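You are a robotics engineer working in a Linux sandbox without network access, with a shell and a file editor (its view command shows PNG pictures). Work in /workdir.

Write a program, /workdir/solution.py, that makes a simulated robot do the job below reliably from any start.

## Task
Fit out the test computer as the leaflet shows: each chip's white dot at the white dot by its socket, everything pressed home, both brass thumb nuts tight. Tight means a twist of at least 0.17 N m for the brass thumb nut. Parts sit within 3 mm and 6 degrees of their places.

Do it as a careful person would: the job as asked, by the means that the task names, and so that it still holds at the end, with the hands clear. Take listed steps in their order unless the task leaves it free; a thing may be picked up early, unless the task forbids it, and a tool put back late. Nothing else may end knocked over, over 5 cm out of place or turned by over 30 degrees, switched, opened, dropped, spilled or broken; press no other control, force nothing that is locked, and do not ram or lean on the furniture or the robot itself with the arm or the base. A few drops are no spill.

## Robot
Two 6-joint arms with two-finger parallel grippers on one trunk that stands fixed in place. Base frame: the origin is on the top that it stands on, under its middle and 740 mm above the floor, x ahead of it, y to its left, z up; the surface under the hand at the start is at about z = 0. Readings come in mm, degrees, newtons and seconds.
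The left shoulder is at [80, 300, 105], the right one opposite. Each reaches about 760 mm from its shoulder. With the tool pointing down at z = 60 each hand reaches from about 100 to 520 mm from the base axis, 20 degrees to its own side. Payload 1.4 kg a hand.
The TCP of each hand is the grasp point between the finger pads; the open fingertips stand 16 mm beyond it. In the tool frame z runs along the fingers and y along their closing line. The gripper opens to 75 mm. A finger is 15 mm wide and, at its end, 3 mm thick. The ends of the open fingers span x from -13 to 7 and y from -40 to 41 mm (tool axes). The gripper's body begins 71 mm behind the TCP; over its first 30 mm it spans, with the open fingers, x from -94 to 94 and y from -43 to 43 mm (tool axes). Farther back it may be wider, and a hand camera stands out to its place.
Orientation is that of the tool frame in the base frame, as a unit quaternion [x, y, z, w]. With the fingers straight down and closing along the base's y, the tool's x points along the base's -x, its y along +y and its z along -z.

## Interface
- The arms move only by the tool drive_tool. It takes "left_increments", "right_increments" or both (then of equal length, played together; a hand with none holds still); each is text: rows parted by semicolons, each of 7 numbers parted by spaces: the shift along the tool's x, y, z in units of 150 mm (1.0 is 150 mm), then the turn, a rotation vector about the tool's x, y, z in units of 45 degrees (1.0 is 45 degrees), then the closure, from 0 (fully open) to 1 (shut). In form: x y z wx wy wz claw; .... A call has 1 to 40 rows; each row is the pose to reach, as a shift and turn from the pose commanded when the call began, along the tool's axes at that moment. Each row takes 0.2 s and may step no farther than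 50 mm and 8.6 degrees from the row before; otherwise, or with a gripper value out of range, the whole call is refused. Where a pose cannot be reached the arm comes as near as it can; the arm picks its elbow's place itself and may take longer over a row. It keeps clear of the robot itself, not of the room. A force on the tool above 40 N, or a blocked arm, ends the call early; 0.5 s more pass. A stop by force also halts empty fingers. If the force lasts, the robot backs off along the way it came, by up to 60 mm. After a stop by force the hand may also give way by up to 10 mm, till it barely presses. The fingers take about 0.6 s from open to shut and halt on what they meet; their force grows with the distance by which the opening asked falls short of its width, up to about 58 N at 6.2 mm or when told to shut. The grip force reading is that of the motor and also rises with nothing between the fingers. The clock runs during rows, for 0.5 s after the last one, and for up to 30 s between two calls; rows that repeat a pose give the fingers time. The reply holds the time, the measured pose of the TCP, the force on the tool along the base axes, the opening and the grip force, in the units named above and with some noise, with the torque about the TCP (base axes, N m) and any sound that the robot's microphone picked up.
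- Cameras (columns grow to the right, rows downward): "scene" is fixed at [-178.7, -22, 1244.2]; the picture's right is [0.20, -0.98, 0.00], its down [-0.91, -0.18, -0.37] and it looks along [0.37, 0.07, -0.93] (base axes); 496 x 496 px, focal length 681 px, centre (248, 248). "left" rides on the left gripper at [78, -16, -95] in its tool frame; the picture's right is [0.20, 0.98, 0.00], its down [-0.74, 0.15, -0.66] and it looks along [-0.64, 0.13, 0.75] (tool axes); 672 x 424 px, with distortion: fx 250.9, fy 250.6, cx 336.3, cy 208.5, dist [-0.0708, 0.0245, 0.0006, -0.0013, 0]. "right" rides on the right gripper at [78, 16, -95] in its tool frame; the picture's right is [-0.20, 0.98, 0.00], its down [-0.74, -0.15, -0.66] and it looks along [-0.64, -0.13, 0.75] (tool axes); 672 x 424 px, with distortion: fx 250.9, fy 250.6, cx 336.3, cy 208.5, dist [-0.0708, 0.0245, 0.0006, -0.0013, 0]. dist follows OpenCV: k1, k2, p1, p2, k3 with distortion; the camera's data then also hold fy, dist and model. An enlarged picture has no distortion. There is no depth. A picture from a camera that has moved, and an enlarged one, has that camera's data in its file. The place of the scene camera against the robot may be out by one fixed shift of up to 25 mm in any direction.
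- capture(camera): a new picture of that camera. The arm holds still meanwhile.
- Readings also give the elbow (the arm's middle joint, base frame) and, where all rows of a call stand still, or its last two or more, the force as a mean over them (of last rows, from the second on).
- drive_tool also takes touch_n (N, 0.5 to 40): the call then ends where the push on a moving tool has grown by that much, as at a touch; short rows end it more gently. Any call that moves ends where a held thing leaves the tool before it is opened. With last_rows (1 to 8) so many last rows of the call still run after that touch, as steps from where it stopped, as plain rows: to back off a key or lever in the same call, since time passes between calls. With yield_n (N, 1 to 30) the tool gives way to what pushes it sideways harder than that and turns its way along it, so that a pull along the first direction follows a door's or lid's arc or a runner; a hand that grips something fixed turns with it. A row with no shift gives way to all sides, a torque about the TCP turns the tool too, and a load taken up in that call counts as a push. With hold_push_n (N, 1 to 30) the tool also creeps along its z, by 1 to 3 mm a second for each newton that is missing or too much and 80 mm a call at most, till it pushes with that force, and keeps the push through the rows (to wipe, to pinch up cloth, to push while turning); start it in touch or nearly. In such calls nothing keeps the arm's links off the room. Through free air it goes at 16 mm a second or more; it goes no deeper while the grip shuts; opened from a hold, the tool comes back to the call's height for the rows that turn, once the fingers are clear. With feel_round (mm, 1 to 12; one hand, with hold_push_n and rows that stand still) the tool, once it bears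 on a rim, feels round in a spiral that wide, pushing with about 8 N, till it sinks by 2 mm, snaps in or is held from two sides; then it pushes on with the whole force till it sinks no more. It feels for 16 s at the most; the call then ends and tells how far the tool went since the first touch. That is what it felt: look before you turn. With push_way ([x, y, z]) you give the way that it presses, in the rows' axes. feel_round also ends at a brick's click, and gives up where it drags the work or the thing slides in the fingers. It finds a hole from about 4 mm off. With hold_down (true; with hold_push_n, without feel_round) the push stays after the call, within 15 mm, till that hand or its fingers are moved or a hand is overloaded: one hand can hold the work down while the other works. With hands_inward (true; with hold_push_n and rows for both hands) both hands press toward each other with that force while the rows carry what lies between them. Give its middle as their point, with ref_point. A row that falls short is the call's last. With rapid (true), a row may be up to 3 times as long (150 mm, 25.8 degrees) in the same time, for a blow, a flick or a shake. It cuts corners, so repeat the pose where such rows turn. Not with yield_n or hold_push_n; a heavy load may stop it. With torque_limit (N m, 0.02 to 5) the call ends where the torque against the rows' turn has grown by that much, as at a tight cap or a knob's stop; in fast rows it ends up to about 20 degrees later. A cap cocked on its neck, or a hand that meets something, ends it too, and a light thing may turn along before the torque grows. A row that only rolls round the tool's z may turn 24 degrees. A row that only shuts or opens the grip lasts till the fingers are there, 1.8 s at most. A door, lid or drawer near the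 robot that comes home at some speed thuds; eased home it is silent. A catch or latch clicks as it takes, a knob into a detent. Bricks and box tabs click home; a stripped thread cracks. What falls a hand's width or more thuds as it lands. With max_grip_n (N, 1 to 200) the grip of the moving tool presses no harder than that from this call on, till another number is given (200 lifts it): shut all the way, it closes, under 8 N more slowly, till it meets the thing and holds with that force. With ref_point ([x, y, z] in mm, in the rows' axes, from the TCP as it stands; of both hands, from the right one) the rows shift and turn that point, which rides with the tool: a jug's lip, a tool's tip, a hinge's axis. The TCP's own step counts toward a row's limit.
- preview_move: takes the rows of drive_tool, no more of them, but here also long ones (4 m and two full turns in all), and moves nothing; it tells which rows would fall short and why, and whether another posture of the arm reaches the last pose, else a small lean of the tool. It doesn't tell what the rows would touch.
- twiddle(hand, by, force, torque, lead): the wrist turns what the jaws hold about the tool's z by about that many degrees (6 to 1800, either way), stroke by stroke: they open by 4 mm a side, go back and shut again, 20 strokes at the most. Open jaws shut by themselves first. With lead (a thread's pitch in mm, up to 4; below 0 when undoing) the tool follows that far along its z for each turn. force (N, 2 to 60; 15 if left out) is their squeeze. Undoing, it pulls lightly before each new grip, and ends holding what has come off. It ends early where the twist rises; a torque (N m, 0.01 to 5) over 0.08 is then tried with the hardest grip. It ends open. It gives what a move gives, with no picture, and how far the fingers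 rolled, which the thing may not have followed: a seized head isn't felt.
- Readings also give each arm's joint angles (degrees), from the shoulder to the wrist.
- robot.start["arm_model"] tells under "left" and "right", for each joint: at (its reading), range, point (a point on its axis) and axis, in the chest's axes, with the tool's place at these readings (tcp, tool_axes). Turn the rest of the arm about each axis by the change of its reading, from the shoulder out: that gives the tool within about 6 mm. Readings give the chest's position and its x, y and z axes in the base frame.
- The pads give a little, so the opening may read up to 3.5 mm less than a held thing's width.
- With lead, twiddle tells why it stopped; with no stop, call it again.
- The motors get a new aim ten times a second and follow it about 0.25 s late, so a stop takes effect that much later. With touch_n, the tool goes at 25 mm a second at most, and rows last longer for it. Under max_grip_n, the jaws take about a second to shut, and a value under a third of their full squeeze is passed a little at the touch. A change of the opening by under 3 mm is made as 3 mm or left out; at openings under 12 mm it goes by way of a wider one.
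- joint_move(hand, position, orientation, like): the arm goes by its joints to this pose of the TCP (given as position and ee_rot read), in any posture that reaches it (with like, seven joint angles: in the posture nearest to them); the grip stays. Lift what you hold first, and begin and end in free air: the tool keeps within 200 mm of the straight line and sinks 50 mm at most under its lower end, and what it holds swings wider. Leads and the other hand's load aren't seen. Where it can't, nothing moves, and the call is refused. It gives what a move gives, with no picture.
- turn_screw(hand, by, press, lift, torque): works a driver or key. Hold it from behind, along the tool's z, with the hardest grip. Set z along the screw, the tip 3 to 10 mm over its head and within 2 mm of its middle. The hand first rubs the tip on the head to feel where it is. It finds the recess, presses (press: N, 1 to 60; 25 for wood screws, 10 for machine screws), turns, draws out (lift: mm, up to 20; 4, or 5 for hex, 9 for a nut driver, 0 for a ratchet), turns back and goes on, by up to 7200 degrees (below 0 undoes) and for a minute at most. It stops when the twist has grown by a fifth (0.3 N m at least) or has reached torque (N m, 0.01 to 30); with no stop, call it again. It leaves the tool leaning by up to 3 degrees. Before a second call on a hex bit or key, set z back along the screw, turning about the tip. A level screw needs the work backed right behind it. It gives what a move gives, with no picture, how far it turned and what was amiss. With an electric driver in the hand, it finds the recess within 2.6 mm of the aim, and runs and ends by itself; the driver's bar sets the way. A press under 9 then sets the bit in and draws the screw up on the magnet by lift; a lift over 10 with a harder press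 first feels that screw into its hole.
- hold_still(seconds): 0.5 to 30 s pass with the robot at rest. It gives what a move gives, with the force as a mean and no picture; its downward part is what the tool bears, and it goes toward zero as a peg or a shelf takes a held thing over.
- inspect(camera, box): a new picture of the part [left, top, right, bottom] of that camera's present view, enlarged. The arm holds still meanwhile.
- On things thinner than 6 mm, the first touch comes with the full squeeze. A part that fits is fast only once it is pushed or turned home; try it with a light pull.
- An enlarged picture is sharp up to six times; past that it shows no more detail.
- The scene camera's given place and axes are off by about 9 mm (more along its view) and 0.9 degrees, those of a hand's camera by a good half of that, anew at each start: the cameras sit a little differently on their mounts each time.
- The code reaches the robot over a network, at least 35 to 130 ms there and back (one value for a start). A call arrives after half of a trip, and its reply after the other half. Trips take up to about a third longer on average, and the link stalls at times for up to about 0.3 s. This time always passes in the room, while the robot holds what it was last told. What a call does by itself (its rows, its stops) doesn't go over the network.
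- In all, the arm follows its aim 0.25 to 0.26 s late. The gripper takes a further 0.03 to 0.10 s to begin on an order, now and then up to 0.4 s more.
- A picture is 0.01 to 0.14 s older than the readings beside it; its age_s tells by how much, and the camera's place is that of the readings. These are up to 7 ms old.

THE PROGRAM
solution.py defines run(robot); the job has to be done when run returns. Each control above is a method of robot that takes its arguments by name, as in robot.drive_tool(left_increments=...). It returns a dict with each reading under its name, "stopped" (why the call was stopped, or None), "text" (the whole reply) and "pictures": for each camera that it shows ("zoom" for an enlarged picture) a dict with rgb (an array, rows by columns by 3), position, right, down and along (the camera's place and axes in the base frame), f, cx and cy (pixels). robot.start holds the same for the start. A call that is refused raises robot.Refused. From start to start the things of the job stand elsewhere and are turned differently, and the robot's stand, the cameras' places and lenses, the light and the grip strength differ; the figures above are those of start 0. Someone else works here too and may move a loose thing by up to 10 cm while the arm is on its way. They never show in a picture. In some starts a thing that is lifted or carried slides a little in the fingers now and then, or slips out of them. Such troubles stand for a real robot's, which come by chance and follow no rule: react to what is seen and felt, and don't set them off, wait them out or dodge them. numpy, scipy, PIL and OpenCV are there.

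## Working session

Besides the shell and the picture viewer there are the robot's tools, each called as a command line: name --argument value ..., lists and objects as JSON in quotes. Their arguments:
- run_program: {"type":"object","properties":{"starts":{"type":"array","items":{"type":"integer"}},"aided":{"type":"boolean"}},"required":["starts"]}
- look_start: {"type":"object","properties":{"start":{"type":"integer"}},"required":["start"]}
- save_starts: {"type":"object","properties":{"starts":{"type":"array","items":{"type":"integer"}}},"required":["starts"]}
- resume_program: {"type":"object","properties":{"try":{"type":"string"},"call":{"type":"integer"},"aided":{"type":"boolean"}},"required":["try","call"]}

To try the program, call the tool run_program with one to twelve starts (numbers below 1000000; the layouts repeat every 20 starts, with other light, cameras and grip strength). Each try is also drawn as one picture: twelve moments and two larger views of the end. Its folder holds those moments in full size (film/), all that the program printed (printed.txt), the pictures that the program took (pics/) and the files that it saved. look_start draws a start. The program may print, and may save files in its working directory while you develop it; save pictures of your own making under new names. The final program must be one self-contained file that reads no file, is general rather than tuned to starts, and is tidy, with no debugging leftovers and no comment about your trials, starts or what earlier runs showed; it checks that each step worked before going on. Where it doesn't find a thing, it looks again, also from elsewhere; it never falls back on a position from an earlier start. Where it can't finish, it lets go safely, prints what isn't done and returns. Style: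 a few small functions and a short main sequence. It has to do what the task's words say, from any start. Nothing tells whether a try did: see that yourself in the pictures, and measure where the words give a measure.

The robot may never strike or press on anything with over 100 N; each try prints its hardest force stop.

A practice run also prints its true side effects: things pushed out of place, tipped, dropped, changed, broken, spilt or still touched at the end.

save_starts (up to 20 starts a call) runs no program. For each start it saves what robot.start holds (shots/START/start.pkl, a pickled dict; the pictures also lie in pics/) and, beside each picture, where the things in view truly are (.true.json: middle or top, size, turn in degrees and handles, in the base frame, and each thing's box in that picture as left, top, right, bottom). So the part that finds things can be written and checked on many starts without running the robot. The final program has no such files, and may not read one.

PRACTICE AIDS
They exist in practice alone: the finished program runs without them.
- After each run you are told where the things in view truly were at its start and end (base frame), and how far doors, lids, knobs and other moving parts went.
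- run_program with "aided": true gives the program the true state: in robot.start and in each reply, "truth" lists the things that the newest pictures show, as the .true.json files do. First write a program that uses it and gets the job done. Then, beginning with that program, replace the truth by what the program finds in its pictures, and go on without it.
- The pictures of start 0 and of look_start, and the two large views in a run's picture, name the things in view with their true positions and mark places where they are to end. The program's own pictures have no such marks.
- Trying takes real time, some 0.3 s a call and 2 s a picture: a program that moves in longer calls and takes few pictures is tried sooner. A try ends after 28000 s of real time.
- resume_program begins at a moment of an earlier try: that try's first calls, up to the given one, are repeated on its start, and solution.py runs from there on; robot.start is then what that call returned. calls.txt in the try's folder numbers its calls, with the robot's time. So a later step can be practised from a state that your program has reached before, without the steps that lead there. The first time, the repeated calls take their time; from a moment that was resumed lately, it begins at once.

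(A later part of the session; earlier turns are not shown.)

```bash
cd /workdir; cat src/a_geom.py src/b_models.py
```

```text
"""Fits out the test computer: chips, fuses, heat sink, memory, cards, clamp bar and thumb nuts.

Every thing is a small set of coloured convex solids. Poses are found by laying the edges of these
solids over a picture; the same fits calibrate the arms and steer each part into its seat.
Lengths are in mm; poses are 4 x 4 matrices in the base frame, with the table top at z = 0.
"""
import functools
import itertools
from dataclasses import dataclass, field

import cv2
import numpy as np
from numpy.linalg import inv, norm
from scipy.optimize import least_squares
from scipy.spatial import ConvexHull
from scipy.spatial.transform import Rotation


# ---------------------------------------------------------------- poses

def pose(at=(0, 0, 0), turn=(0, 0, 0)):
    """The pose with this origin, turned by this rotation vector (degrees)."""
    matrix = np.eye(4)
    matrix[:3, :3] = cv2.Rodrigues(np.radians(np.array(turn, float)))[0]
    matrix[:3, 3] = at
    return matrix


def flat(x, y, z=0.0, yaw=0.0):
    return pose((x, y, z), (0, 0, yaw))


def turn_of(matrix):
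    return Rotation.from_matrix(matrix[:3, :3]).as_rotvec(degrees=True)


def heading(vector):
    return np.degrees(np.arctan2(vector[1], vector[0]))


def carry(matrix, points):
    return np.asarray(points, float) @ matrix[:3, :3].T + matrix[:3, 3]


def between(a, b, share):
    step = inv(a) @ b
    return a @ pose(share * step[:3, 3], share * turn_of(step))


def raised(matrix, height):
    return flat(0, 0, height) @ matrix


def gap(a, b):
    """Shift and turn from pose a to pose b, along the base axes."""
    return np.r_[b[:3, 3] - a[:3, 3], turn_of(b @ inv(a))]


def nudged(matrix, step):
    """The pose shifted and turned about its own origin, along the base axes."""
    moved = pose(turn=step[3:]) @ matrix
    moved[:3, 3] = matrix[:3, 3] + step[:3]
    return moved


# ---------------------------------------------------------------- shapes

def box(x, y, low, high, length, width, paint):
    return np.array([(x + i * length / 2, y + j * width / 2, z)
                     for i in (-1, 1) for j in (-1, 1) for z in (low, high)]), paint


def drum(x, y, low, high, across, paint, sides=16):
    angles = np.arange(sides) * 2 * np.pi / sides
    return np.array([(x + across / 2 * np.cos(a), y + across / 2 * np.sin(a), z)
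                     for a in angles for z in (low, high)]), paint


class Shape:
    """Convex solids, held as their planes and as points along their edges."""

    def __init__(self, solids, spacing=1.0):
        self.corners = [corners for corners, _ in solids]
        self.paints = np.array([paint for _, paint in solids], float)
        self.bounds = np.array([(c.min(0), c.max(0)) for c in self.corners])
        self.planes, samples = [], []
        for index, corners in enumerate(self.corners):
            hull = ConvexHull(corners)
            self.planes.append(np.unique(hull.equations.round(5), axis=0))
            for facet, side in np.argwhere(hull.neighbors > np.arange(len(hull.neighbors))[:, None]):
                one, other = hull.equations[[facet, hull.neighbors[facet, side]]]
                if one[:3] @ other[:3] < 0.9999:
                    a, b = corners[np.delete(hull.simplices[facet], side)]
                    count = int(norm(b - a) / spacing + 0.6)
                    samples += [np.r_[a + (b - a) * (k + 0.5) / count, (b - a) / norm(b - a), one, other, index]
                                for k in range(count)]
        samples = np.random.default_rng(0).permutation(samples)
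        self.points, self.tangents, self.faces = samples[:, :3], samples[:, 3:6], samples[:, 6:14].reshape(-1, 2, 4)
        self.owner = samples[:, 14].astype(int)


def skin(solids, spacing):
    """Points all over these solids, about that far apart."""
    points = []
    for corners, _ in solids:
        for a, b, c in corners[ConvexHull(corners).simplices]:
            count = int(2 * max(norm(b - a), norm(c - a), norm(c - b)) / spacing) + 1
            points += [a + ((b - a) * i + (c - a) * j) / count for i in range(count + 1) for j in range(count + 1 - i)]
    points = np.array(points)
    return points[np.unique(np.rint(points / spacing), axis=0, return_index=True)[1]]


@dataclass(eq=False)
class Thing:
    shape: Shape
    pose: np.ndarray


# A paint is red, green, blue and shine. Shiny faces may look light or dark; vague ones give no edges.
TABLE, GREEN, BLACK, WHITE = (200, 190, 160, 0), (45, 125, 80, 0), (50, 50, 52, 0), (230, 228, 220, 0)
GREY, SLATE, MAUVE, PLUM = (165, 168, 176, 0), (85, 92, 105, 0), (115, 105, 120, 0), (125, 58, 110, 0)
RED, YELLOW, BLUE, VIOLET = (180, 50, 45, 0), (205, 165, 45, 0), (50, 80, 160, 0), (145, 60, 165, 0)
BRASS, STEEL, VAGUE = (170, 125, 40, 1), (170, 170, 168, 1), (np.nan, np.nan, np.nan, 0)

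PCB = 13.6
SOCKETS = [(-88, -38, 53), (-16, -38, 53), (46, -38, 38), (97, -38, 38), (-92, -78, 33)]
BOARD = Shape(
    [box(0, 0, 0, 8, 254, 210, SLATE), box(0, 0, 12, PCB, 246, 202, GREEN)]
    + [box(x, y, PCB, 18.7, length, 19.4, BLACK) for x, y, length in SOCKETS]
    + [drum(x - length / 2 - 3.8, y, PCB, PCB + 0.1, 5.2, WHITE) for x, y, length in SOCKETS]
    + [box(x, -76, PCB, 23, 22, 8, BLACK) for x in (-26, 16)]
    + [box(68, 14 + 24 * k, PCB, 21.5, 92.3, 7.6, WHITE) for k in range(4)]
    + [box(-55, 20 + 26 * k, PCB, 25.4, 78, 9, BLACK) for k in range(3)]
    + [box(-8, 20 + 26 * k, PCB, PCB + 0.1, 10, 8, colour) for k, colour in enumerate((BLUE, YELLOW, RED))]
    + [box(x, y, PCB, 16, 19, 6, BLACK) for x, y in
       ((-100, -12), (-18, -14), (14, -14), (52, -14), (92, -14), (56, -66), (56, -80))]
    + [drum(x, y, PCB, 25, 8, BLUE) for x, y in ((88, -68), (102, -68), (95, -82))]
    + [drum(-55, y, PCB, 86, 10, (120, 115, 35, 1), 6) for y in (-3, 95)]
    + [drum(-55, y, 86, 101, 5.8, STEEL) for y in (-3, 95)], 1.2)

WALL, LEAFLET, NEIGHBOUR = -420, 203, 385
ROOM = Shape([box(WALL - 200, 0, -1, 900, 400, 1600, WHITE), box(NEIGHBOUR + 300, 30, 0, 55, 600, 400, WHITE)]
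             + [box(0, LEAFLET + 200 + 10 * k, 0, 19 * (k + 1), 440, 400, WHITE) for k in range(15)], 100)
STANDS = Shape([drum(0, 0, 0, 90, 96, BLACK), drum(0, 0, 0, 900, 56, BLACK)] + [box(58, y, 0, 3, 72, 200, BLACK) for y in (-300, 300)]
               + [drum(60, y, 0, 140, 84, BLACK) for y in (-300, 300)], 100)

# Cuts through a finger, from its tip up: z, front and back x, inner y, outer y at the front and at the back.
FINGER_CUTS = [(16, 7, -5.1, 0, 2.9, 2.3), (-10.6, 6.8, -28.4, 0.8, 7.7, 2.3),
               (-49.9, 6.8, -63.9, 3.3, 24, 24), (-60, 5.1, -97, 4.7, 24.1, 24.1)]


def finger(side):
    cuts = [[(front, side * inner, z), (back, side * inner, z), (front, side * thick, z), (back, side * thin, z)]
            for z, front, back, inner, thick, thin in FINGER_CUTS]
    return [(np.array(low + high), BLACK) for low, high in zip(cuts, cuts[1:])]


PALM = [box(-42, 0, -100, -66, 106, 92, VAGUE)]
WRIST = [drum(-44, 0, -170, -100, 60, BLACK, 8), box(40, 0, -126, -112, 110, 44, BLACK), box(86, 0, -127, -94, 32, 56, BLACK)]
FINGERS = {side: Shape(finger(side)) for side in (-1, 1)}
PALM_SHAPE = Shape([box(-42, 0, -100, -57, 112, 140, VAGUE)], 20)
CLUTTER = Shape([box(0, -60, 0, 28, 800, 520, GREY), box(255, 30, 0, 78, 210, 260, GREY)], 100)

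TRAY = Shape([box(0, 0, 0, 4, 124, 201, GREY)] + [box(0, -71 + 45 * k, 4, 14, 120, 12.4, BLACK) for k in range(3)]
             + [box(x, 63, 4, 13, 22, 7, GREY) for x in (-28, 28)], 1.5)
RACK = Shape([box(0, 0, 0, 6, 124, 223, GREY)] + [box(0, -95 + 28 * k, 6, 15, 96, 8, GREY) for k in range(4)]
             + [box(0, 25 + 34 * k, 6, 21, 108, 10, GREY) for k in range(3)], 1.5)


@dataclass(eq=False)
class Kind:
    """A kind of part, standing upright on z = 0 with its length along x."""
    name: str
    solids: list
    width: float        # across, where it is gripped
    bite: float         # height of the fingertips when it is gripped
    depth: float        # how far it sinks into its seat
    offsets: tuple = (0,)
    turns: tuple = (0,)

    def __post_init__(self):
        self.shape, self.skin = Shape(self.solids, 0.7), skin(self.solids, 2.5)
        self.height = self.shape.bounds[:, 1, 2].max()


def chip(name, length, top, paint, *marks):
    solids = [box(0, 0, 3.8, top, length, 13.7, paint), drum(3.4 - length / 2, 0, top, top + 0.05, 5.2, WHITE), *marks]
    pins = [box(0, y, 0, 6, length - 1.5, 1, VAGUE) for y in (-7.4, 7.4)]
    return Kind(name, solids + pins, 15.8, 2.5, 3.8, (0, -length / 5, length / 5))


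def card(name, paint):
    chips = [box(x, -2.1, z - 4.4, z + 4.4, length, 2.6, VAGUE)
             for x, z, length in ((-28, 39, 32), (21, 39, 19), (-30, 23, 19), (-2, 23, 19), (28, 23, 24))]
    solids = [box(0, 0, 9, 68, 100, 1.6, paint), box(0, 0, 0, 9, 68, 1.6, VAGUE), box(-6.7, -0.8, 48.2, 61.7, 62, 0.1, WHITE)]
    return Kind(name, solids + chips, 1.6, 50, 8, (0, -15, 15, -30, 30))


PROCESSOR, VIDEO = chip("processor", 50.6, 7.6, BLACK), chip("video chip", 50.6, 7.6, PLUM)
ROM = chip("ROM", 35.3, 7.6, MAUVE, drum(-4.1, 0, 7.6, 7.65, 7.5, (165, 180, 190, 0)))
CLOCK = chip("clock chip", 30.2, 12.6, BLUE)
FUSE = Kind("fuse", [box(0, 0, 6.4, 16.7, 18, 4.1, VIOLET), box(0, 0, 16.7, 18.7, 19.1, 5.1, VIOLET)]
            + [box(x, 0, 0, 6.4, 5.4, 0.7, STEEL) for x in (-4.9, 4.9)], 5.1, 9, 6.4, turns=(0, 180))
SINK = Kind("heat sink", [box(0, 0, 0, 4.2, 54, 18.6, STEEL), box(0, 0, 4.2, 12.4, 53.4, 17, (45, 47, 50, 1))]
            + [box(0, 4.35 * k, 4.2, 13, 54, 1.2, STEEL) for k in range(-2, 3)], 18.6, 3, 2, (0, -10, 10), (0, 180))
MEMORY = Kind("memory module", [box(0, 0, 7, 24, 89, 1.3, GREEN), box(0, 0, 0, 7, 80, 1.3, VAGUE)]
              + [box(10.64 * (k - 3.5), -1.9, 9.4, 22.4, 7.5, 2.5, BLACK) for k in range(8)], 3.8, 11, 6, (0, -15, 15))
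CARDS = card("red card", RED), card("yellow card", YELLOW), card("blue card", BLUE)
BAR = Kind("clamp bar", [box(0, 0, 0, 7.8, 118, 18, BLACK)] + [drum(x, 0, 7.8, 7.85, 7, (90, 85, 70, 1)) for x in (-49, 49)],
           18, 1.5, 16, (0, -15, 15), (0, 180))
NUT = Kind("thumb nut", [drum(0, 0, 4.7, 13, 22, BRASS, 24), drum(0, 0, 0, 4.7, 11.4, BRASS), drum(0, 0, 13, 13.05, 6.4, (60, 45, 20, 1))],
           22, 4, 8, turns=tuple(range(0, 360, 15)))

# What goes where on the board, in the leaflet's order.
SEATS = ([(kind, flat(x, y, 14.9)) for kind, (x, y, _) in zip((PROCESSOR, VIDEO, ROM, ROM, CLOCK), SOCKETS)]
         + [(FUSE, flat(x, -76, 16.6)) for x in (-26, 16)] + [(SINK, flat(-16, -38, 20.5))]
         + [(MEMORY, flat(68, 14 + 24 * k, 15.8)) for k in (3, 2, 1, 0)]
         + [(kind, flat(-55, 72 - 26 * k, 17.4)) for k, kind in enumerate(CARDS)]
         + [(BAR, flat(-55, 46, 86, 90))] + [(NUT, flat(-55, y, 94)) for y in (95, -3)])


@dataclass(eq=False)
class Part:
    kind: Kind
    pose: np.ndarray
    in_hand: np.ndarray = None
    seated: bool = False

    @property
    def shape(self):
        return self.kind.shape
```

```bash
cd /workdir; cat src/c_vision.py src/d_arm.py
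```

```text
# ---------------------------------------------------------------- seeing

DARK = 20.0


class Picture:
    """A picture without distortion, with the pose of its camera (x right, y down, z along the view)."""

    def __init__(self, data, tint=1.0):
        self.rgb, self.f = data["rgb"], data["f"]
        self.centre = np.array([data["cx"], data["cy"]]) - 0.5
        self.size = np.array(self.rgb.shape[1::-1])
        self.pose = pose(data["position"])
        self.pose[:3, :3] = Rotation.from_matrix(np.array([data["right"], data["down"], data["along"]]).T).as_matrix()
        self.given = self.pose
        self.log = np.log(cv2.GaussianBlur((self.rgb / tint).astype(np.float32), (0, 0), 0.8) + DARK)

    def pixels(self, points):
        local = carry(inv(self.pose), points)
        return self.f * local[..., :2] / np.maximum(local[..., 2:], 1) + self.centre

    def rays(self, pixels):
        return np.c_[(pixels - self.centre) / self.f, np.ones(len(pixels))] @ self.pose[:3, :3].T

    def holds(self, pixels, margin=3):
        return np.all((pixels > margin) & (pixels < self.size - margin), axis=-1)

    def sample(self, pixels):
        return cv2.remap(self.log, pixels.astype(np.float32), None, cv2.INTER_LINEAR, borderMode=cv2.BORDER_REPLICATE)

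    def frame(self, points):
        """A box of the picture's own proportions round these points, which shows up to 4.5 pixels a millimetre."""
        pixels = np.clip(self.pixels(points), 0, self.size)
        least = max(self.f / norm(np.mean(points, 0) - self.pose[:3, 3]) / 4.5, 1 / 6)
        span = self.size * min(max(*(np.ptp(pixels, axis=0) + 16) / self.size, least), 1)
        corner = np.clip((pixels.min(0) + pixels.max(0) - span) / 2, 0, self.size - span)
        return [int(value) for value in (*corner, *(corner + span))]


def cast(picture, pixels, things):
    """Depth, expected colour and shine, and number of the thing that shows at each pixel (-1 for the table)."""
    rays, eye = picture.rays(pixels), picture.pose[:3, 3]
    depth, paint, seen = np.full(len(rays), 1e4), np.tile(np.array(TABLE, float), (len(rays), 1)), np.full(len(rays), -1)
    for number, thing in enumerate(things):
        shape, local, origin = thing.shape, rays @ thing.pose[:3, :3], carry(inv(thing.pose), eye)
        middles, radii = shape.bounds.mean(1) - origin, norm(np.ptp(shape.bounds, axis=1), axis=1) / 2
        near = (middles @ local.T) ** 2 >= np.outer((middles ** 2).sum(1) - radii ** 2, (local ** 2).sum(1))
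        for index in np.flatnonzero(near.any(1)):
            rows, planes = np.flatnonzero(near[index]), shape.planes[index]
            slope = local[rows] @ planes[:, :3].T + 1e-12
            reach = -(planes[:, :3] @ origin + planes[:, 3]) / slope
            enter = np.where(slope < 0, reach, -np.inf)
            first, face = enter.max(1), enter.argmax(1)
            hit = (first > 0) & (first < np.where(slope > 0, reach, np.inf).min(1)) & (first < depth[rows])
            depth[rows[hit]], seen[rows[hit]], paint[rows[hit]] = first[hit], number, shape.paints[index]
            paint[rows[hit], :3] *= 0.55 + 0.45 * np.clip(planes[face[hit], :3] @ thing.pose[2, :3], 0, 1)[:, None]
    return depth, paint, seen


@dataclass
class Edges:
    """Edge points that ought to show: place, direction, the log colours on their two sides, and whether they shine."""
    points: np.ndarray
    tangents: np.ndarray
    before: np.ndarray
    after: np.ndarray
    shiny: np.ndarray
    source: np.ndarray


def across(picture, points, tangents):
    pixels = picture.pixels(points)
    along = picture.pixels(points + 0.1 * tangents) - pixels
    return pixels, along[:, ::-1] * [1, -1] / (norm(along, axis=1, keepdims=True) + 1e-9)


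def visible_edges(picture, things, others, most=500):
    points, tangents, source = [], [], []
    for number, thing in enumerate(things):
        shape, eye = thing.shape, carry(inv(thing.pose), picture.pose[:3, 3])
        placed = carry(thing.pose, shape.points)
        rows = np.flatnonzero(((shape.faces @ np.r_[eye, 1]).max(1) > 0) & picture.holds(picture.pixels(placed), 6))
        points.append(placed[rows])
        tangents.append(shape.tangents[rows] @ thing.pose[:3, :3].T)
        source.append(np.c_[np.full(len(rows), number), rows])
    keep = slice(None, None, sum(map(len, points)) // (3 * most) + 1)
    points, tangents, source = (np.concatenate(part)[keep] for part in (points, tangents, source))
    pixels, normals = across(picture, points, tangents)
    depth, paint, _ = cast(picture, np.concatenate([pixels + k * normals for k in (-2.5, -0.3, 0.3, 2.5)]), things + others)
    depth, colour, shiny = depth.reshape(4, -1), np.log(paint[:, :3] + DARK).reshape(4, -1, 3), paint[:, 3].reshape(4, -1).any(0)
    own = carry(inv(picture.pose), points)[:, 2]
    clean = (norm(colour[0] - colour[1], axis=1) < 0.25) & (norm(colour[2] - colour[3], axis=1) < 0.25)
    stands_out = norm(colour[2] - colour[1], axis=1) > np.where(shiny, 0.1, 0.4)
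    shown = (depth[1:3].min(0) > own * (1 - 2 / picture.f) - 0.3) & clean & stands_out
    return Edges(points[shown], tangents[shown], colour[1, shown], colour[2, shown], shiny[shown], source[shown])


def hue(log_colour):
    return log_colour - log_colour.mean(-1, keepdims=True)


def edge_evidence(picture, edges, points, tangents, reach):
    """For each edge point: how well each step across it, out to reach pixels, looks like that edge."""
    pixels, normals = across(picture, points, tangents)
    strip = picture.sample(pixels[:, None] + normals[:, None] * np.arange(-reach - 3, reach + 4)[:, None])
    step = (edges.after - edges.before).astype(np.float32)
    size, plain, hues = norm(step, axis=1, keepdims=True), np.exp(strip), hue(strip)
    slope, jump = (np.where(edges.shiny[:, None], norm(change, axis=2), np.einsum("nsc,nc->ns", change, step / size))
                   for change in (plain[:, 3:-1] - plain[:, 1:-3], strip[:, 5:-1] - strip[:, 1:-5]))
    wrong = (((hues[:, :-6] - hue(edges.before)[:, None]) ** 2).sum(2) + ((hues[:, 6:] - hue(edges.after)[:, None]) ** 2).sum(2))
    left, middle, right = slope[:, :-2], slope[:, 1:-1], slope[:, 2:]
    peak = (middle > left) & (middle >= right) & (middle > 0)
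    offset = np.arange(-reach, reach + 1) + (left - right) / np.minimum(2 * (left - 2 * middle + right), -1e-6)
    strength = np.clip(jump / np.clip(0.5 * size, 0.25, 0.5), 0, 1) ** 2 * np.exp(-wrong / 0.3) * peak
    return pixels, normals, np.where(peak, offset, 0), strength


def best_shift(picture, edges, reach):
    """The shift in the picture, within reach pixels, at which the most edges are met."""
    _, normals, _, strength = edge_evidence(picture, edges, edges.points, edges.tangents, int(1.5 * reach) + 2)
    strength = cv2.dilate(strength.astype(np.float32), np.ones((1, 3 + 2 * (reach // 12)), np.uint8))
    steps = np.linspace(-reach, reach, min(2 * reach + 1, 25))
    shifts = np.array(list(itertools.product(steps, steps)))
    columns = np.rint(normals @ shifts.T).astype(int) + strength.shape[1] // 2
    votes = np.take_along_axis(strength, columns, 1).mean(0) * (1 - 0.1 * norm(shifts, axis=1) / reach)
    return shifts[votes.argmax()]


@dataclass
class Fit:
    """A motion, the share of the edges that are then met, their number, and the motion's inverse covariance."""
    motion: np.ndarray
    score: float = 0.0
    count: int = 0
    weight: np.ndarray = None


def refine(picture, things, others, doubt, frame, step):
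    """One descent of fit, from this step on."""
    prior, reach = np.diag(1 / doubt ** 2), 40
    for stage, span in enumerate((40, 12, 16, 10, 7, 5, 4, 3, 3, 2, 2)):
        if stage and span > reach:
            continue
        motion = frame @ pose(step[:3], step[3:]) @ inv(frame)
        if stage in (0, 1, 7):
            edges, base = visible_edges(picture, [Thing(t.shape, motion @ t.pose) for t in things], others), inv(motion)
            if len(edges.points) < 12:
                return Fit(np.eye(4))
        points, tangents = carry(motion @ base, edges.points), edges.tangents @ (motion @ base)[:3, :3].T
        normals, local = across(picture, points, tangents)[1], carry(inv(picture.pose), points)
        pull = np.c_[normals, -(normals * local[:, :2]).sum(1) / local[:, 2]] * picture.f / local[:, 2:]
        pull = pull @ picture.pose[:3, :3].T @ frame[:3, :3]
        slopes = np.c_[pull, np.radians(np.cross(carry(inv(frame), points) - step[:3], pull))]
        if stage == 0:
            reach = int(np.clip(2.5 * np.percentile(norm(slopes * doubt, axis=1), 80), 4, 40))
        if stage < 2:
            span = min(span, reach)
            offset, strength = normals @ best_shift(picture, edges, span), np.ones(len(points))
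        else:
            _, _, offset, strength = edge_evidence(picture, edges, points, tangents, span)
            choice = (strength * np.exp(-0.5 * (offset / (0.7 * span)) ** 2)).argmax(1)[:, None]
            offset, strength = (np.take_along_axis(a, choice, 1)[:, 0] for a in (offset, strength))
        change = np.zeros(6)
        for _ in range(4):
            miss = offset - slopes @ change
            trust = strength / (1 + (miss / (0.3 * span)) ** 2) ** (1 if span > 3 else 2) * min(1, 60 / len(miss)) / (0.25 * span) ** 2
            weight = slopes.T @ (slopes * trust[:, None])
            change = np.linalg.solve(weight + prior, slopes.T @ (offset * trust) - prior @ step)
        step = step + change
    score = np.mean((strength > 0.2) & (abs(miss) < 1.4)) - 0.002 * step @ prior @ step
    return Fit(frame @ pose(step[:3], step[3:]) @ inv(frame), score, len(miss), weight)


def fit(picture, things, others, doubt, frame=None, tries=1, enough=0.75):
    """The motion that lays things, as one body, over the picture; others may hide them or show behind them.

    doubt holds how far they may be off, in mm and degrees along the axes of frame (the first one's pose).
    """
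    frame, doubt, best = things[0].pose if frame is None else frame, np.array(doubt, float), Fit(np.eye(4))
    for kick in np.random.default_rng(0).normal(size=(tries, 6)) * (np.arange(tries) > 0)[:, None]:
        best = max(best, refine(picture, things, others, doubt, frame, kick * doubt), key=lambda found: found.score)
        if best.score > enough:
            break
    return best


def likeness(log_colours, paint):
    """From 0 to 1: how well these colours can be that paint, in light or shade."""
    difference = log_colours - np.log(np.array(paint[:3], np.float32) + DARK)
    return np.exp(-0.5 * ((hue(difference) ** 2).sum(-1) / 0.25 ** 2 + (difference.mean(-1) / 0.7) ** 2))


def spot(picture, patches, height, middle, span, step, yaws, count):
    """Likely places of a flat thing, best first. Its patches are (x, length, width, paint); it lies within span of middle."""
    grid = np.arange(-span, span, step)
    x, y = np.meshgrid(middle[0] + grid, middle[1] + grid)
    pixels = picture.pixels(np.stack([x, y, np.full_like(x, height)], -1))
    colours, shown = picture.sample(pixels), picture.holds(pixels, 1)
    likes = [(likeness(colours, paint) * shown).astype(np.float32) for *_, paint in patches]
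    size = int(max(abs(at) + length / 2 + width for at, length, width, _ in patches) / step) + 2
    offsets = step * np.add.outer(1j * np.arange(-size, size + 1), np.arange(-size, size + 1))
    scores = np.zeros((len(yaws),) + x.shape, np.float32)
    for score, yaw in zip(scores, yaws):
        local = offsets * np.exp(-1j * np.radians(yaw))
        for like, (at, length, width, _) in zip(likes, patches):
            outside = np.maximum(abs(local.real - at) - length / 2, abs(local.imag) - width / 2)
            core, rim = outside <= 0, (outside > 0) & (outside < max(0.25 * width, 2))
            score += cv2.filter2D(like, -1, (core / core.sum() - 0.7 * rim / rim.sum()).astype(np.float32)) / len(patches)
    best, places = scores.max(0), []
    for _ in range(count):
        peak = np.unravel_index(best.argmax(), best.shape)
        places.append((best[peak], flat(x[peak], y[peak], 0, yaws[scores[:, peak[0], peak[1]].argmax()])))
        best[np.hypot(x - x[peak], y - y[peak]) < 0.7 * patches[0][2]] = -1
    return places


# ---------------------------------------------------------------- the arms

class Trouble(Exception):
    """A step did not work."""


SHOULDER, UPPER_ARM, FOREARM, ELBOW_BEND, WRIST_DROP, HAND = (20, 105), 264.0, 252.3, 13.72, 73.9, (44.05, 0, 166.1)
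JOINTS = [0, 1, 3, 4, 5, 6]
OPENING = 75.0
FRICTION = np.array([0.17, 0.3, 0.15, 0.15, 0.3, 0.2])


class Arm:
    """An arm with its hand camera. Poses that go in and out are true ones, as far as it is calibrated."""

    def __init__(self, robot, side):
        self.robot, self.side = robot, side
        model = robot.start["arm_model"][side]
        self.foot = complex(*model["point"][0][:2])
        self.limits = np.array(model["range"])[JOINTS]
        self.offsets, self.camera_error, self.calibrated = np.zeros(6), np.eye(4), False
        self.opening, self.held, self.lag, self.tint = OPENING, None, np.zeros(6), 1.0
        self.read(robot.start)
        self.told = self.forward(self.joints)
        self.lens = Picture(robot.start["pictures"][side])
        self.nominal_mount = inv(self.told) @ self.lens.pose

    def links(self, joints):
        """Elbow, wrist, centre of the hand's joints and the motor beside it, for each set of joint angles."""
        swing, upper, fore, pitch = np.radians(np.moveaxis(joints, -1, 0)[:4])
        spans = [UPPER_ARM * np.exp(1j * upper), FOREARM * np.exp(1j * (upper + fore - np.radians(ELBOW_BEND))),
                 WRIST_DROP * np.exp(1j * (upper + fore + pitch)), -45j * np.exp(1j * (upper + fore + pitch))]
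        plane = SHOULDER[1] + 1j * SHOULDER[0] + np.cumsum(spans, 0)
        ground = self.foot + plane.imag * np.exp(-1j * swing)
        return np.stack([ground.real, ground.imag, plane.real], -1)

    def forward(self, joints):
        q = np.reshape(joints, (-1, 6))
        turn = (Rotation.from_euler("ZY", np.c_[-q[:, 0], q[:, 1:4].sum(1)], degrees=True)
                * Rotation.from_euler("XZ", np.c_[90 - q[:, 4], -q[:, 5]], degrees=True))
        tools = np.tile(np.eye(4), (len(q), 1, 1))
        tools[:, :3, :3], tools[:, :3, 3] = turn.as_matrix(), self.links(q)[2] + turn.apply(HAND)
        return tools.reshape(np.shape(joints)[:-1] + (4, 4))

    def inverse(self, tools):
        """Joint angles for each tool pose; NaN where it is too far away."""
        t = np.reshape(tools, (-1, 4, 4))
        centre = t[:, :3, 3] - t[:, :3, :3] @ HAND
        ground = centre[:, 0] + 1j * centre[:, 1] - self.foot
        turn = Rotation.from_rotvec(np.outer(-np.angle(ground), (0, 0, 1))) * Rotation.from_matrix(t[:, :3, :3])
        pitch, yaw, roll = turn.as_euler("YXZ").T
        pitch %= 2 * np.pi
        span = centre[:, 2] - SHOULDER[1] + 1j * (abs(ground) - SHOULDER[0]) - WRIST_DROP * np.exp(1j * pitch)
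        with np.errstate(invalid="ignore"):
            bend = np.arccos((abs(span) ** 2 - UPPER_ARM ** 2 - FOREARM ** 2) / (2 * UPPER_ARM * FOREARM))
            upper = np.angle(span / (UPPER_ARM + FOREARM * np.exp(1j * bend)))
        q = np.degrees([-np.angle(ground), upper, bend, pitch - upper - bend, -yaw, -roll]).T
        return (q + (0, 0, ELBOW_BEND, -ELBOW_BEND, 90, 0)).reshape(np.shape(tools)[:-2] + (6,))

    def slack(self, joints):
        """Degrees left to the nearest limit, for true joint angles."""
        read = joints - self.offsets
        left = np.minimum(read - self.limits[:, 0], self.limits[:, 1] - read).min(-1)
        return np.nan_to_num(np.minimum(left, joints[..., 2] - 2 * ELBOW_BEND), nan=-90)

    @property
    def tool(self):
        return self.forward(self.joints + self.offsets)

    @property
    def mount(self):
        return self.nominal_mount @ self.camera_error

    def read(self, reply):
        tool = pose(reply[f"{self.side}_position"], Rotation.from_quat(reply[f"{self.side}_ee_rot"]).as_rotvec(degrees=True))
        self.joints, self.width = self.inverse(tool), reply[f"{self.side}_grip_width"]
        self.force, self.reply = np.array(reply[f"{self.side}_force"]), reply

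    def drive(self, path, **options):
        """Plays a path of joint angles, as the motors read them. Tells whether it ran to its end."""
        tools = self.forward(np.array(path))
        for first in range(0, len(tools), 40):
            steps = inv(self.told) @ tools[first:first + 40]
            rows = [np.r_[step[:3, 3] / 150, turn_of(step) / 45, 1 - self.opening / OPENING] for step in steps]
            text = ";".join(" ".join(f"{value:.5f}" for value in row) for row in rows)
            self.read(self.robot.drive_tool(**{f"{self.side}_increments": text}, **options))
            self.told = self.told @ steps[-1]
            if self.reply["stopped"] or "out of reach" in self.reply["text"]:
                self.told = self.forward(self.joints)
                return False
        return True

    def sweep(self, stops, stride=35.0):
        """Rows that go by the joints from the present command through these stops, with a pause at each."""
        path = [self.inverse(self.told)]
        for stop in stops:
            for count in itertools.count(1):
                rows = np.linspace(path[-1], stop, count + 1)
                tools = self.forward(rows)
                turns = Rotation.from_matrix((inv(tools[:-1]) @ tools[1:])[:, :3, :3]).magnitude()
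                if norm(np.diff(tools[:, :3, 3], axis=0), axis=1).max() < stride and np.degrees(turns.max()) < 7.5:
                    break
            path += [*rows[1:], stop]
        return path[1:]

    def slide(self, shift, stride=4.0, **options):
        """Moves the command in a straight line by this shift."""
        count = int(norm(shift) / stride) + 1
        line = [pose(np.multiply(shift, k / count)) @ self.told for k in [*range(1, count + 1), count]]
        return self.drive(self.inverse(line), **options)

    def grip(self, opening, force=200):
        self.opening = float(np.clip(opening, 0, OPENING))
        self.drive([self.inverse(self.told)] * 6, max_grip_n=force)

    def settle(self, tool, points=((0, 0, 16),), within=0.6, tries=5, rise=4):
        """Comes down onto a pose, again and again till these points of the tool are within so much of their places.

        Each joint always arrives from the same side, so that its friction can be made up for."""
        goal = self.inverse(tool) - self.offsets
        lifted = self.inverse(raised(tool, rise)) - self.offsets - goal
        side = np.where(abs(lifted) > 0.05, np.sign(lifted), 1)
        run_up = side * np.maximum(abs(lifted), 2 * FRICTION + 0.2)
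        for attempt in range(tries):
            aim = goal + self.lag - side * FRICTION
            if not self.drive(self.sweep([aim + run_up]) + [aim + run_up * share for share in (0.6, 0.3, 0.1, 0, 0)]):
                raise Trouble("the hand met something")
            self.lag = np.clip(self.lag + 0.6 * (goal - self.joints), -1.5, 1.5)
            miss = carry(self.tool, points) - carry(tool, points)
            if norm(miss * (1, 1, 0.6), axis=1).max() < within * (1 + 0.1 * attempt):
                return

    def look(self, points):
        """An enlarged picture of these points."""
        self.lens.pose = self.tool @ self.mount
        return self.true_view(self.robot.inspect(camera=self.side, box=self.lens.frame(points))["pictures"]["zoom"])

    def true_view(self, data):
        picture = Picture(data, self.tint)
        picture.pose = self.tool @ inv(self.forward(self.joints)) @ picture.given @ self.camera_error
        return picture

    def fingers(self, tool):
        return [Thing(FINGERS[side], tool @ flat(0, side * max(0.495 * self.width - 0.08, 0))) for side in (-1, 1)]

    def hand(self, picture):
        tool = picture.pose @ inv(self.mount)
        return self.fingers(tool) + [Thing(PALM_SHAPE, tool)]
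```

```bash
cd /workdir; cat src/e_plan.py src/f_cell.py src/g_handle.py
```

```text
# ---------------------------------------------------------------- keeping clear

MARGINS = np.array([1, 4, 12, 42])
MAP_CORNER, MAP_SIZE = np.array([-300, -700]), (1100, 1700)
TUCKED = (-20, 85, 70)
TIP_SKIN = {side: skin(finger(side)[:1], 2) for side in (-1, 1)}
FINGER_SKIN = {side: skin(finger(side)[1:], 7) for side in (-1, 1)}
BODY_SKIN = skin(PALM + WRIST, 8)


class Relief:
    """The height of whatever stands on the table, widened by each of the margins."""

    def __init__(self, things):
        solids = [carry(thing.pose, corners) for thing in things for corners in thing.shape.corners]
        heights = np.zeros(MAP_SIZE, np.float32)
        for corners in sorted(solids, key=lambda corners: corners[:, 2].max()):
            outline = cv2.convexHull(np.rint(16 * (corners[:, :2] - MAP_CORNER)[:, ::-1]).astype(np.int32))
            cv2.fillConvexPoly(heights, outline, corners[:, 2].max(), shift=4)
        self.maps = np.array([cv2.dilate(heights, np.ones((2 * m - 1,) * 2, np.uint8)) + m - 1 for m in MARGINS])

    def intrusion(self, points, level):
        """How deep the deepest of each set of points lies within the margin of that level."""
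        x, y = np.moveaxis(np.clip(np.rint(points[..., :2] - MAP_CORNER).astype(int), 0, np.subtract(MAP_SIZE, 1)), -1, 0)
        return np.maximum(self.maps[level, x, y] - points[..., 2], 0).max(-1)


def intrusion(arm, joints, relief, opening, load=None, wide=False):
    """For each set of true joint angles: how deep hand, load or arm reach into the relief, or into the robot."""
    tools, (elbow, wrist, centre, motor) = arm.forward(joints), arm.links(joints)
    tips, rest = (np.concatenate([part[side] + (0, side * opening / 2, 0) for side in (-1, 1)]) for part in (TIP_SKIN, FINGER_SKIN))
    fine = tips if load is None else np.r_[tips, load]
    depth = 0
    for points, level in ((fine, 0), (np.r_[rest, BODY_SKIN], 1)):
        placed = points @ tools[:, :3, :3].transpose(0, 2, 1) + tools[:, None, :3, 3]
        depth = np.maximum(depth, relief.intrusion(placed, np.where(wide, 2, level)[..., None]))
    hip = np.array([arm.foot.real, arm.foot.imag, SHOULDER[1]])
    for start, bone, radius in ((hip, elbow - hip, 76), (hip, np.array([[0, 0, -SHOULDER[1]]]), 78)):
        offsets, bone = placed[:, ::3] - start, bone[:, None]
        share = np.clip((offsets * bone).sum(2) / (bone * bone).sum(2), 0, 1)
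        depth = np.maximum(depth, radius - norm(offsets - share[..., None] * bone, axis=2).min(1))
    bones = np.stack([elbow + share * (wrist - elbow) for share in np.linspace(0, 1, 5)] + [centre, motor], 1)
    return np.maximum(depth, relief.intrusion(bones, 3))


def detours(arm, joints):
    """Ways out from a posture, each a list of stops: straight up, then folded back, or tucked in high."""
    ways = []
    for height in (0, 25, 60, 110):
        higher = arm.inverse(raised(arm.forward(joints), height))
        if np.isnan(higher).any():
            higher = joints - (0, height / 8, 0, 0, 0, 0)
        higher = np.clip(higher, arm.limits[:, 0] + arm.offsets + 2, arm.limits[:, 1] + arm.offsets - 2) if height else joints
        ways += [[higher], [higher, higher - (0, 12, 0, 0, 0, 0)], [higher, np.r_[joints[0], TUCKED, joints[4:]]]]
    return ways + [[higher, np.r_[joints[0], TUCKED, 90, 0]]]


def route(arm, goal, relief, load=None):
    """Stops, as true joint angles, on a clear way to the goal."""
    start = arm.joints + arm.offsets
    ends = arm.forward(np.array([start, goal]))[:, :3, 3]

    @functools.cache
    def fault(a, b):
        joints = np.linspace(a, b, int(abs(np.subtract(b, a) * (1, 1, 1, 0.6, 0.5, 0.4)).max() / 1.5) + 2)
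        away = norm(arm.forward(joints)[:, None, :3, 3] - ends, axis=2).min(1)
        return np.minimum(intrusion(arm, joints, relief, max(arm.width, arm.opening), load, away > 45), 4)[away > 6].sum()

    ways = [[start, *out, *back[::-1], goal] for out in detours(arm, start) for back in detours(arm, goal)]
    least, best = 8 + 8 * min(intrusion(arm, start[None], relief, arm.width, load, True)[0], 4), None
    for way in sorted(ways, key=lambda way: abs(np.diff(way, axis=0))[:, :4].max(1).sum()):
        legs = [(tuple(a), tuple(b)) for a, b in zip(way, way[1:]) if abs(b - a).max() > 1e-6]
        if all(total < least for total in itertools.accumulate(fault(*leg) for leg in legs)):
            least, best = sum(fault(*leg) for leg in legs), [np.array(b) for _, b in legs]
            if least == 0:
                break
    if best is None:
        raise Trouble("there is no clear way")
    return best or [goal]


def viewpoints(arm, target, distances, relief):
    """True joint angles from which the camera sees the target above the fingers, and how steeply it then looks."""
    sight = arm.mount[:3, :3] @ (0, -0.25, 1)
    sight /= norm(sight)
    tools, steepness = [], []
    for bearing, dip, bank, distance in itertools.product(range(0, 360, 20), (40, 55, 70, 85), (-20, 0, 20), distances):
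        tool = flat(0, 0, 0, bearing) @ pose(turn=(bank, 0, 0)) @ pose(turn=(0, 180 + dip - 63, 0))
        tool[:3, 3] = target - tool[:3, :3] @ (arm.mount[:3, 3] + distance * sight)
        tools.append(tool)
        steepness.append(-tool[2, :3] @ sight)
    joints = arm.inverse(np.array(tools))
    rows = np.flatnonzero(arm.slack(joints) > 4)
    rows = rows[intrusion(arm, joints[rows], relief, OPENING, wide=True) == 0] if len(rows) else rows
    return joints[rows], np.array(steepness)[rows]


# ---------------------------------------------------------------- the cell

def corners_of(thing, margin=0.0):
    low, high = thing.shape.bounds[:, 0].min(0) - margin, thing.shape.bounds[:, 1].max(0) + margin
    return carry(thing.pose, list(itertools.product(*zip(low, high))))


def table_tint(picture, board):
    """The colour cast of a picture, from the table round the board."""
    around = [(u, v, 0) for u in range(-380, 381, 20) for v in range(-300, 191, 20) if abs(u) > 135 or abs(v) > 115]
    pixels = picture.pixels(carry(board, around))
    colours = picture.sample(pixels[None])[0][picture.holds(pixels)]
    like = likeness(colours, TABLE)
    tint = np.median(np.exp(colours[like >= np.median(like)]) - DARK, axis=0) / TABLE[:3]
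    return tint / tint.mean()


def find_board(picture, others, middle, span, doubt):
    """The board's pose as this picture has it, and the score of that."""
    best = 0.0, None
    for _, place in spot(picture, [(0, 246, 202, GREEN)], PCB, middle, span, 4, np.arange(-120, -59, 5), 3):
        found = fit(picture, [Thing(BOARD, place)], others, doubt, tries=10, enough=0.65)
        best = max(best, (found.score, found.motion @ place), key=lambda pair: pair[0])
        if best[0] > 0.6:
            break
    return best


class Cell:
    """The two arms and all that is known of the things on the table."""

    def __init__(self, robot):
        self.robot, self.arms = robot, [Arm(robot, side) for side in ("left", "right")]
        self.board, self.holders, self.parts, self.sightings = Thing(BOARD, None), [], [], []
        self.scene = Picture(robot.start["pictures"]["scene"])

    def things(self, *without):
        return [thing for thing in [self.board, *self.holders, *self.parts] if thing.pose is not None and thing not in without]

    def relief(self, arm, *without):
        """What this arm has to keep clear of."""
        other = self.arms[arm is self.arms[0]]
        bones = [*other.links(other.joints), carry(other.tool, (-40, 0, -60)), carry(other.tool, (60, 0, -100)), other.tool[:3, 3]]
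        bulk = Shape([(np.concatenate([drum(x, y, 0, z + 50, 130, BLACK)[0] for x, y, z in bones]), BLACK)], 100)
        fixed = [Thing(ROOM, self.board.pose), Thing(STANDS, np.eye(4)), Thing(bulk, np.eye(4))]
        return Relief(self.things(arm.held, *without) + fixed + self.unseen())

    def unseen(self):
        """Room for things that have not been found yet."""
        return [] if self.holders else [Thing(CLUTTER, self.board.pose)]

    def travel(self, arm, joints):
        load = None if arm.held is None else carry(arm.held.in_hand, arm.held.kind.skin)
        stops = route(arm, joints, self.relief(arm), load)
        if not arm.drive(arm.sweep([stop - arm.offsets for stop in stops])):
            raise Trouble("the arm was stopped on its way")

    def calibrate(self, arm):
        """Looks at the board and the fingers in many postures, and solves for joint offsets and camera mount."""
        targets = carry(self.board.pose, [(u, v, PCB) for u, v in ((0, 0), (-60, -30), (60, -30), (40, 40))])
        relief = self.relief(arm)
        views = [viewpoints(arm, target, (190, 250, 330), relief)[0] for target in targets]
        choices, taken, seen = np.concatenate(views), [], 0
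        cameras = arm.forward(choices) @ arm.mount
        merit = cameras[:, 2, 3] - 2 * norm(np.cross(cameras[:, :3, 3] - targets[0], cameras[:, :3, :3] @ (0, -0.3, 0.95)), axis=1)
        for attempt in range(16):
            taken.append(choices[merit.argmax()])
            merit = norm((choices[:, None] - taken) * (1.5, 1, 1, 1, 1.5, 0.5), axis=2).min(1)
            self.travel(arm, taken[-1])
            if attempt < 4:
                arm.grip((OPENING, 45, 20, 60)[attempt])
            seen += self.sight_board(arm, seen)
            if attempt < 4 and seen:
                self.sight_fingers(arm)
            if seen >= 9:
                arm.calibrated = True
                return
        raise Trouble(f"the {arm.side} camera does not find the board")

    def sight_board(self, arm, seen):
        picture = arm.look(corners_of(self.board, 10 if seen else 150))
        others = arm.hand(picture) + self.things(self.board)
        if seen:
            doubt = (8, 8, 8, 2, 2, 2) if seen < 4 else (3, 3, 3, 0.8, 0.8, 0.8)
            place = self.board.pose
        else:
            doubt, (_, place) = (3, 3, 3, 1, 1, 1), find_board(picture, others, self.board.pose[:2, 3], 220, (8, 8, 8, 2.5, 2.5, 4))
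            if place is None:
                return False
        found = fit(picture, [Thing(BOARD, place)], others, doubt, picture.pose, tries=12, enough=0.65)
        if found.score < 0.5 or found.count < 80:
            return False
        if not seen:
            arm.tint = table_tint(picture, found.motion @ place)
        self.add_sighting(arm, picture, found, place, (0.7, 0.7, 0.7, 0.2, 0.2, 0.2))
        return True

    def sight_fingers(self, arm):
        picture = arm.look(carry(arm.tool, list(itertools.product((7,), (-50, 50), (20, -35)))))
        *fingers, palm = arm.hand(picture)
        found = fit(picture, fingers, [palm] + self.things(), (4, 4, 4, 0.4, 0.4, 0.4), picture.pose, tries=10)
        if found.score > 0.55:
            self.add_sighting(arm, picture, found, palm.pose, (0.1, 0.1, 0.3, 0.02, 0.02, 0.1), False)

    def add_sighting(self, arm, picture, found, place, noise, of_board=True):
        spread = inv(found.weight + 1e-3 * np.eye(6)) + np.diag(np.square(noise))
        seen = inv(picture.pose) @ found.motion @ place
        self.sightings.append((arm, arm.joints, picture.given, inv(seen), np.linalg.cholesky(inv(spread)).T, of_board))
        self.solve()

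    def solve(self):
        """The joint offsets, camera mounts and board pose that suit all sightings best."""
        def misses(values):
            rows = [values[:24] / np.tile([2] * 6 + [4] * 3 + [0.5] * 3, 2)]
            for arm, own in zip(self.arms, values[:24].reshape(2, 12)):
                arm.offsets, arm.camera_error = own[:6], pose(own[6:9], own[9:])
            self.board.pose = flat(*values[24:26], 0, values[26])
            for arm, joints, given, seen, weight, of_board in self.sightings:
                read, true = arm.forward(np.array([joints, joints + arm.offsets]))
                expected = inv(true @ inv(read) @ given @ arm.camera_error) @ self.board.pose if of_board else inv(arm.mount)
                rows.append(weight @ gap(np.eye(4), expected @ seen))
            return np.concatenate(rows)

        now = [np.r_[arm.offsets, gap(np.eye(4), arm.camera_error)] for arm in self.arms]
        start = np.r_[now[0], now[1], self.board.pose[:2, 3], heading(self.board.pose[:, 0])]
        misses(least_squares(misses, start, loss="soft_l1", f_scale=2, ftol=1e-4, max_nfev=12).x)


# ---------------------------------------------------------------- picking and placing

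def grips(kind):
    """Tool poses, in the part's frame, that take it across from above; with the width and a cost for each."""
    for turn, tilt, offset in itertools.product((0, 180), (0, 10, -10, 20, -20, 30, 40, 48), kind.offsets):
        tool = flat(0, 0, 0, turn) @ pose(turn=(0, 180 + tilt, 0))
        tips = carry(tool, [(7, 0, 16), (-5, 0, 16)])
        tool[:3, 3] = offset - carry(tool, (1, 0, 13))[0], 0, kind.bite - tips[:, 2].min()
        yield tool, kind.width, abs(tilt) / 10 + abs(offset) / 8


def hurdle(arm, tools, relief, opening, heights):
    """For each tool pose: a cost for nearing joint limits there and that high above; infinite where it can't be taken."""
    cost = np.zeros(len(tools))
    for height in heights:
        joints = arm.inverse(raised(tools, height))
        slack = arm.slack(joints)
        cost = np.maximum(cost, np.where(slack > 2, 8 / np.maximum(slack, 2), np.inf))
        rows = np.flatnonzero(np.isfinite(cost))
        if len(rows):
            cost[rows[intrusion(arm, joints[rows], relief, opening) > 0.5]] = np.inf
    return cost


def plan(cell, part, seat):
    """The arm, the grip and the way round the seat with which the part is best carried there."""
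    tools, widths, costs = (np.array(column) for column in zip(*grips(part.kind)))
    best = np.inf, None
    for arm in cell.arms:
        relief = cell.relief(arm, part)
        taking = costs + hurdle(arm, part.pose @ tools, relief, widths.max() + 10, (0, 12, 24)) + 2 * (not arm.calibrated)
        for turn in part.kind.turns:
            goal = seat @ flat(0, 0, 0, turn)
            total = taking + hurdle(arm, goal @ tools, relief, widths.max() + 6, np.array([-2, 3, 14]) + part.kind.depth)
            if total.min() < best[0]:
                best = total.min(), (arm, tools[total.argmin()], widths[total.argmin()], goal)
    return best[1]


def see_part(cell, arm, part, doubt, tries=8):
    picture = arm.look(corners_of(part, 2.5 * doubt[0]))
    found = fit(picture, [part], arm.hand(picture) + cell.things(part), doubt, flat(*part.pose[:3, 3]), tries)
    if found.score < 0.45:
        raise Trouble(f"the {part.kind.name} is not where it was")
    part.pose = found.motion @ part.pose


def see_held(cell, arm, doubt, also=()):
    part = arm.held
    part.pose = arm.tool @ part.in_hand
    picture = arm.look([*corners_of(part, 4), *also])
    tool = picture.pose @ inv(arm.mount)
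    part.pose = tool @ part.in_hand
    if len(also):
        found = fit(picture, [cell.board], arm.hand(picture) + cell.things(cell.board), (1.5, 1.5, 1.5, 0.4, 0.4, 0.4), picture.pose, 4)
        picture.pose = inv(found.motion) @ picture.pose
        tool = picture.pose @ inv(arm.mount)
        part.pose = tool @ part.in_hand
    found = fit(picture, [part], arm.hand(picture) + cell.things(part), doubt, tool @ flat(0, 0, 12), 6)
    part.pose = found.motion @ part.pose
    part.in_hand = inv(tool) @ part.pose
    return found.score


def pick(cell, arm, part, grip, width):
    arm.grip(width + 14)
    cell.travel(arm, arm.inverse(raised(part.pose @ grip, 24)))
    see_part(cell, arm, part, (4, 4, 1, 1, 1, 3))
    arm.settle(raised(part.pose @ grip, 12), tries=2)
    see_part(cell, arm, part, (1, 1, 0.7, 0.7, 0.7, 1))
    arm.settle(part.pose @ grip, within=0.7)
    arm.grip(0, 25)
    arm.held, part.in_hand = part, inv(grip)
    arm.slide((0, 0, 24))
    see_held(cell, arm, (1.5, 0.4, 1.5, 1.5, 4, 1.5))


def line_up(cell, arm, seat, hover):
    part = arm.held
    goal = raised(seat, hover)
    around = carry(seat, list(itertools.product((-45, 45), (-30, 30), (0,))))
    cell.travel(arm, arm.inverse(raised(goal, 11) @ inv(part.in_hand)))
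    for attempt in range(5):
        see_held(cell, arm, (0.5, 0.3, 0.5, 0.7, 1.5, 0.7), around)
        feet = corners_of(part)[::2]
        miss = carry(goal @ inv(part.pose), feet) - feet
        log("miss", gap(part.pose, goal), "in hand", gap(np.eye(4), part.in_hand))
        if norm(miss * (1, 1, 0.4), axis=1).max() < 0.6:
            return
        arm.settle(goal @ inv(part.pose) @ arm.tool, carry(part.in_hand @ inv(part.pose), feet), 0.45)
```

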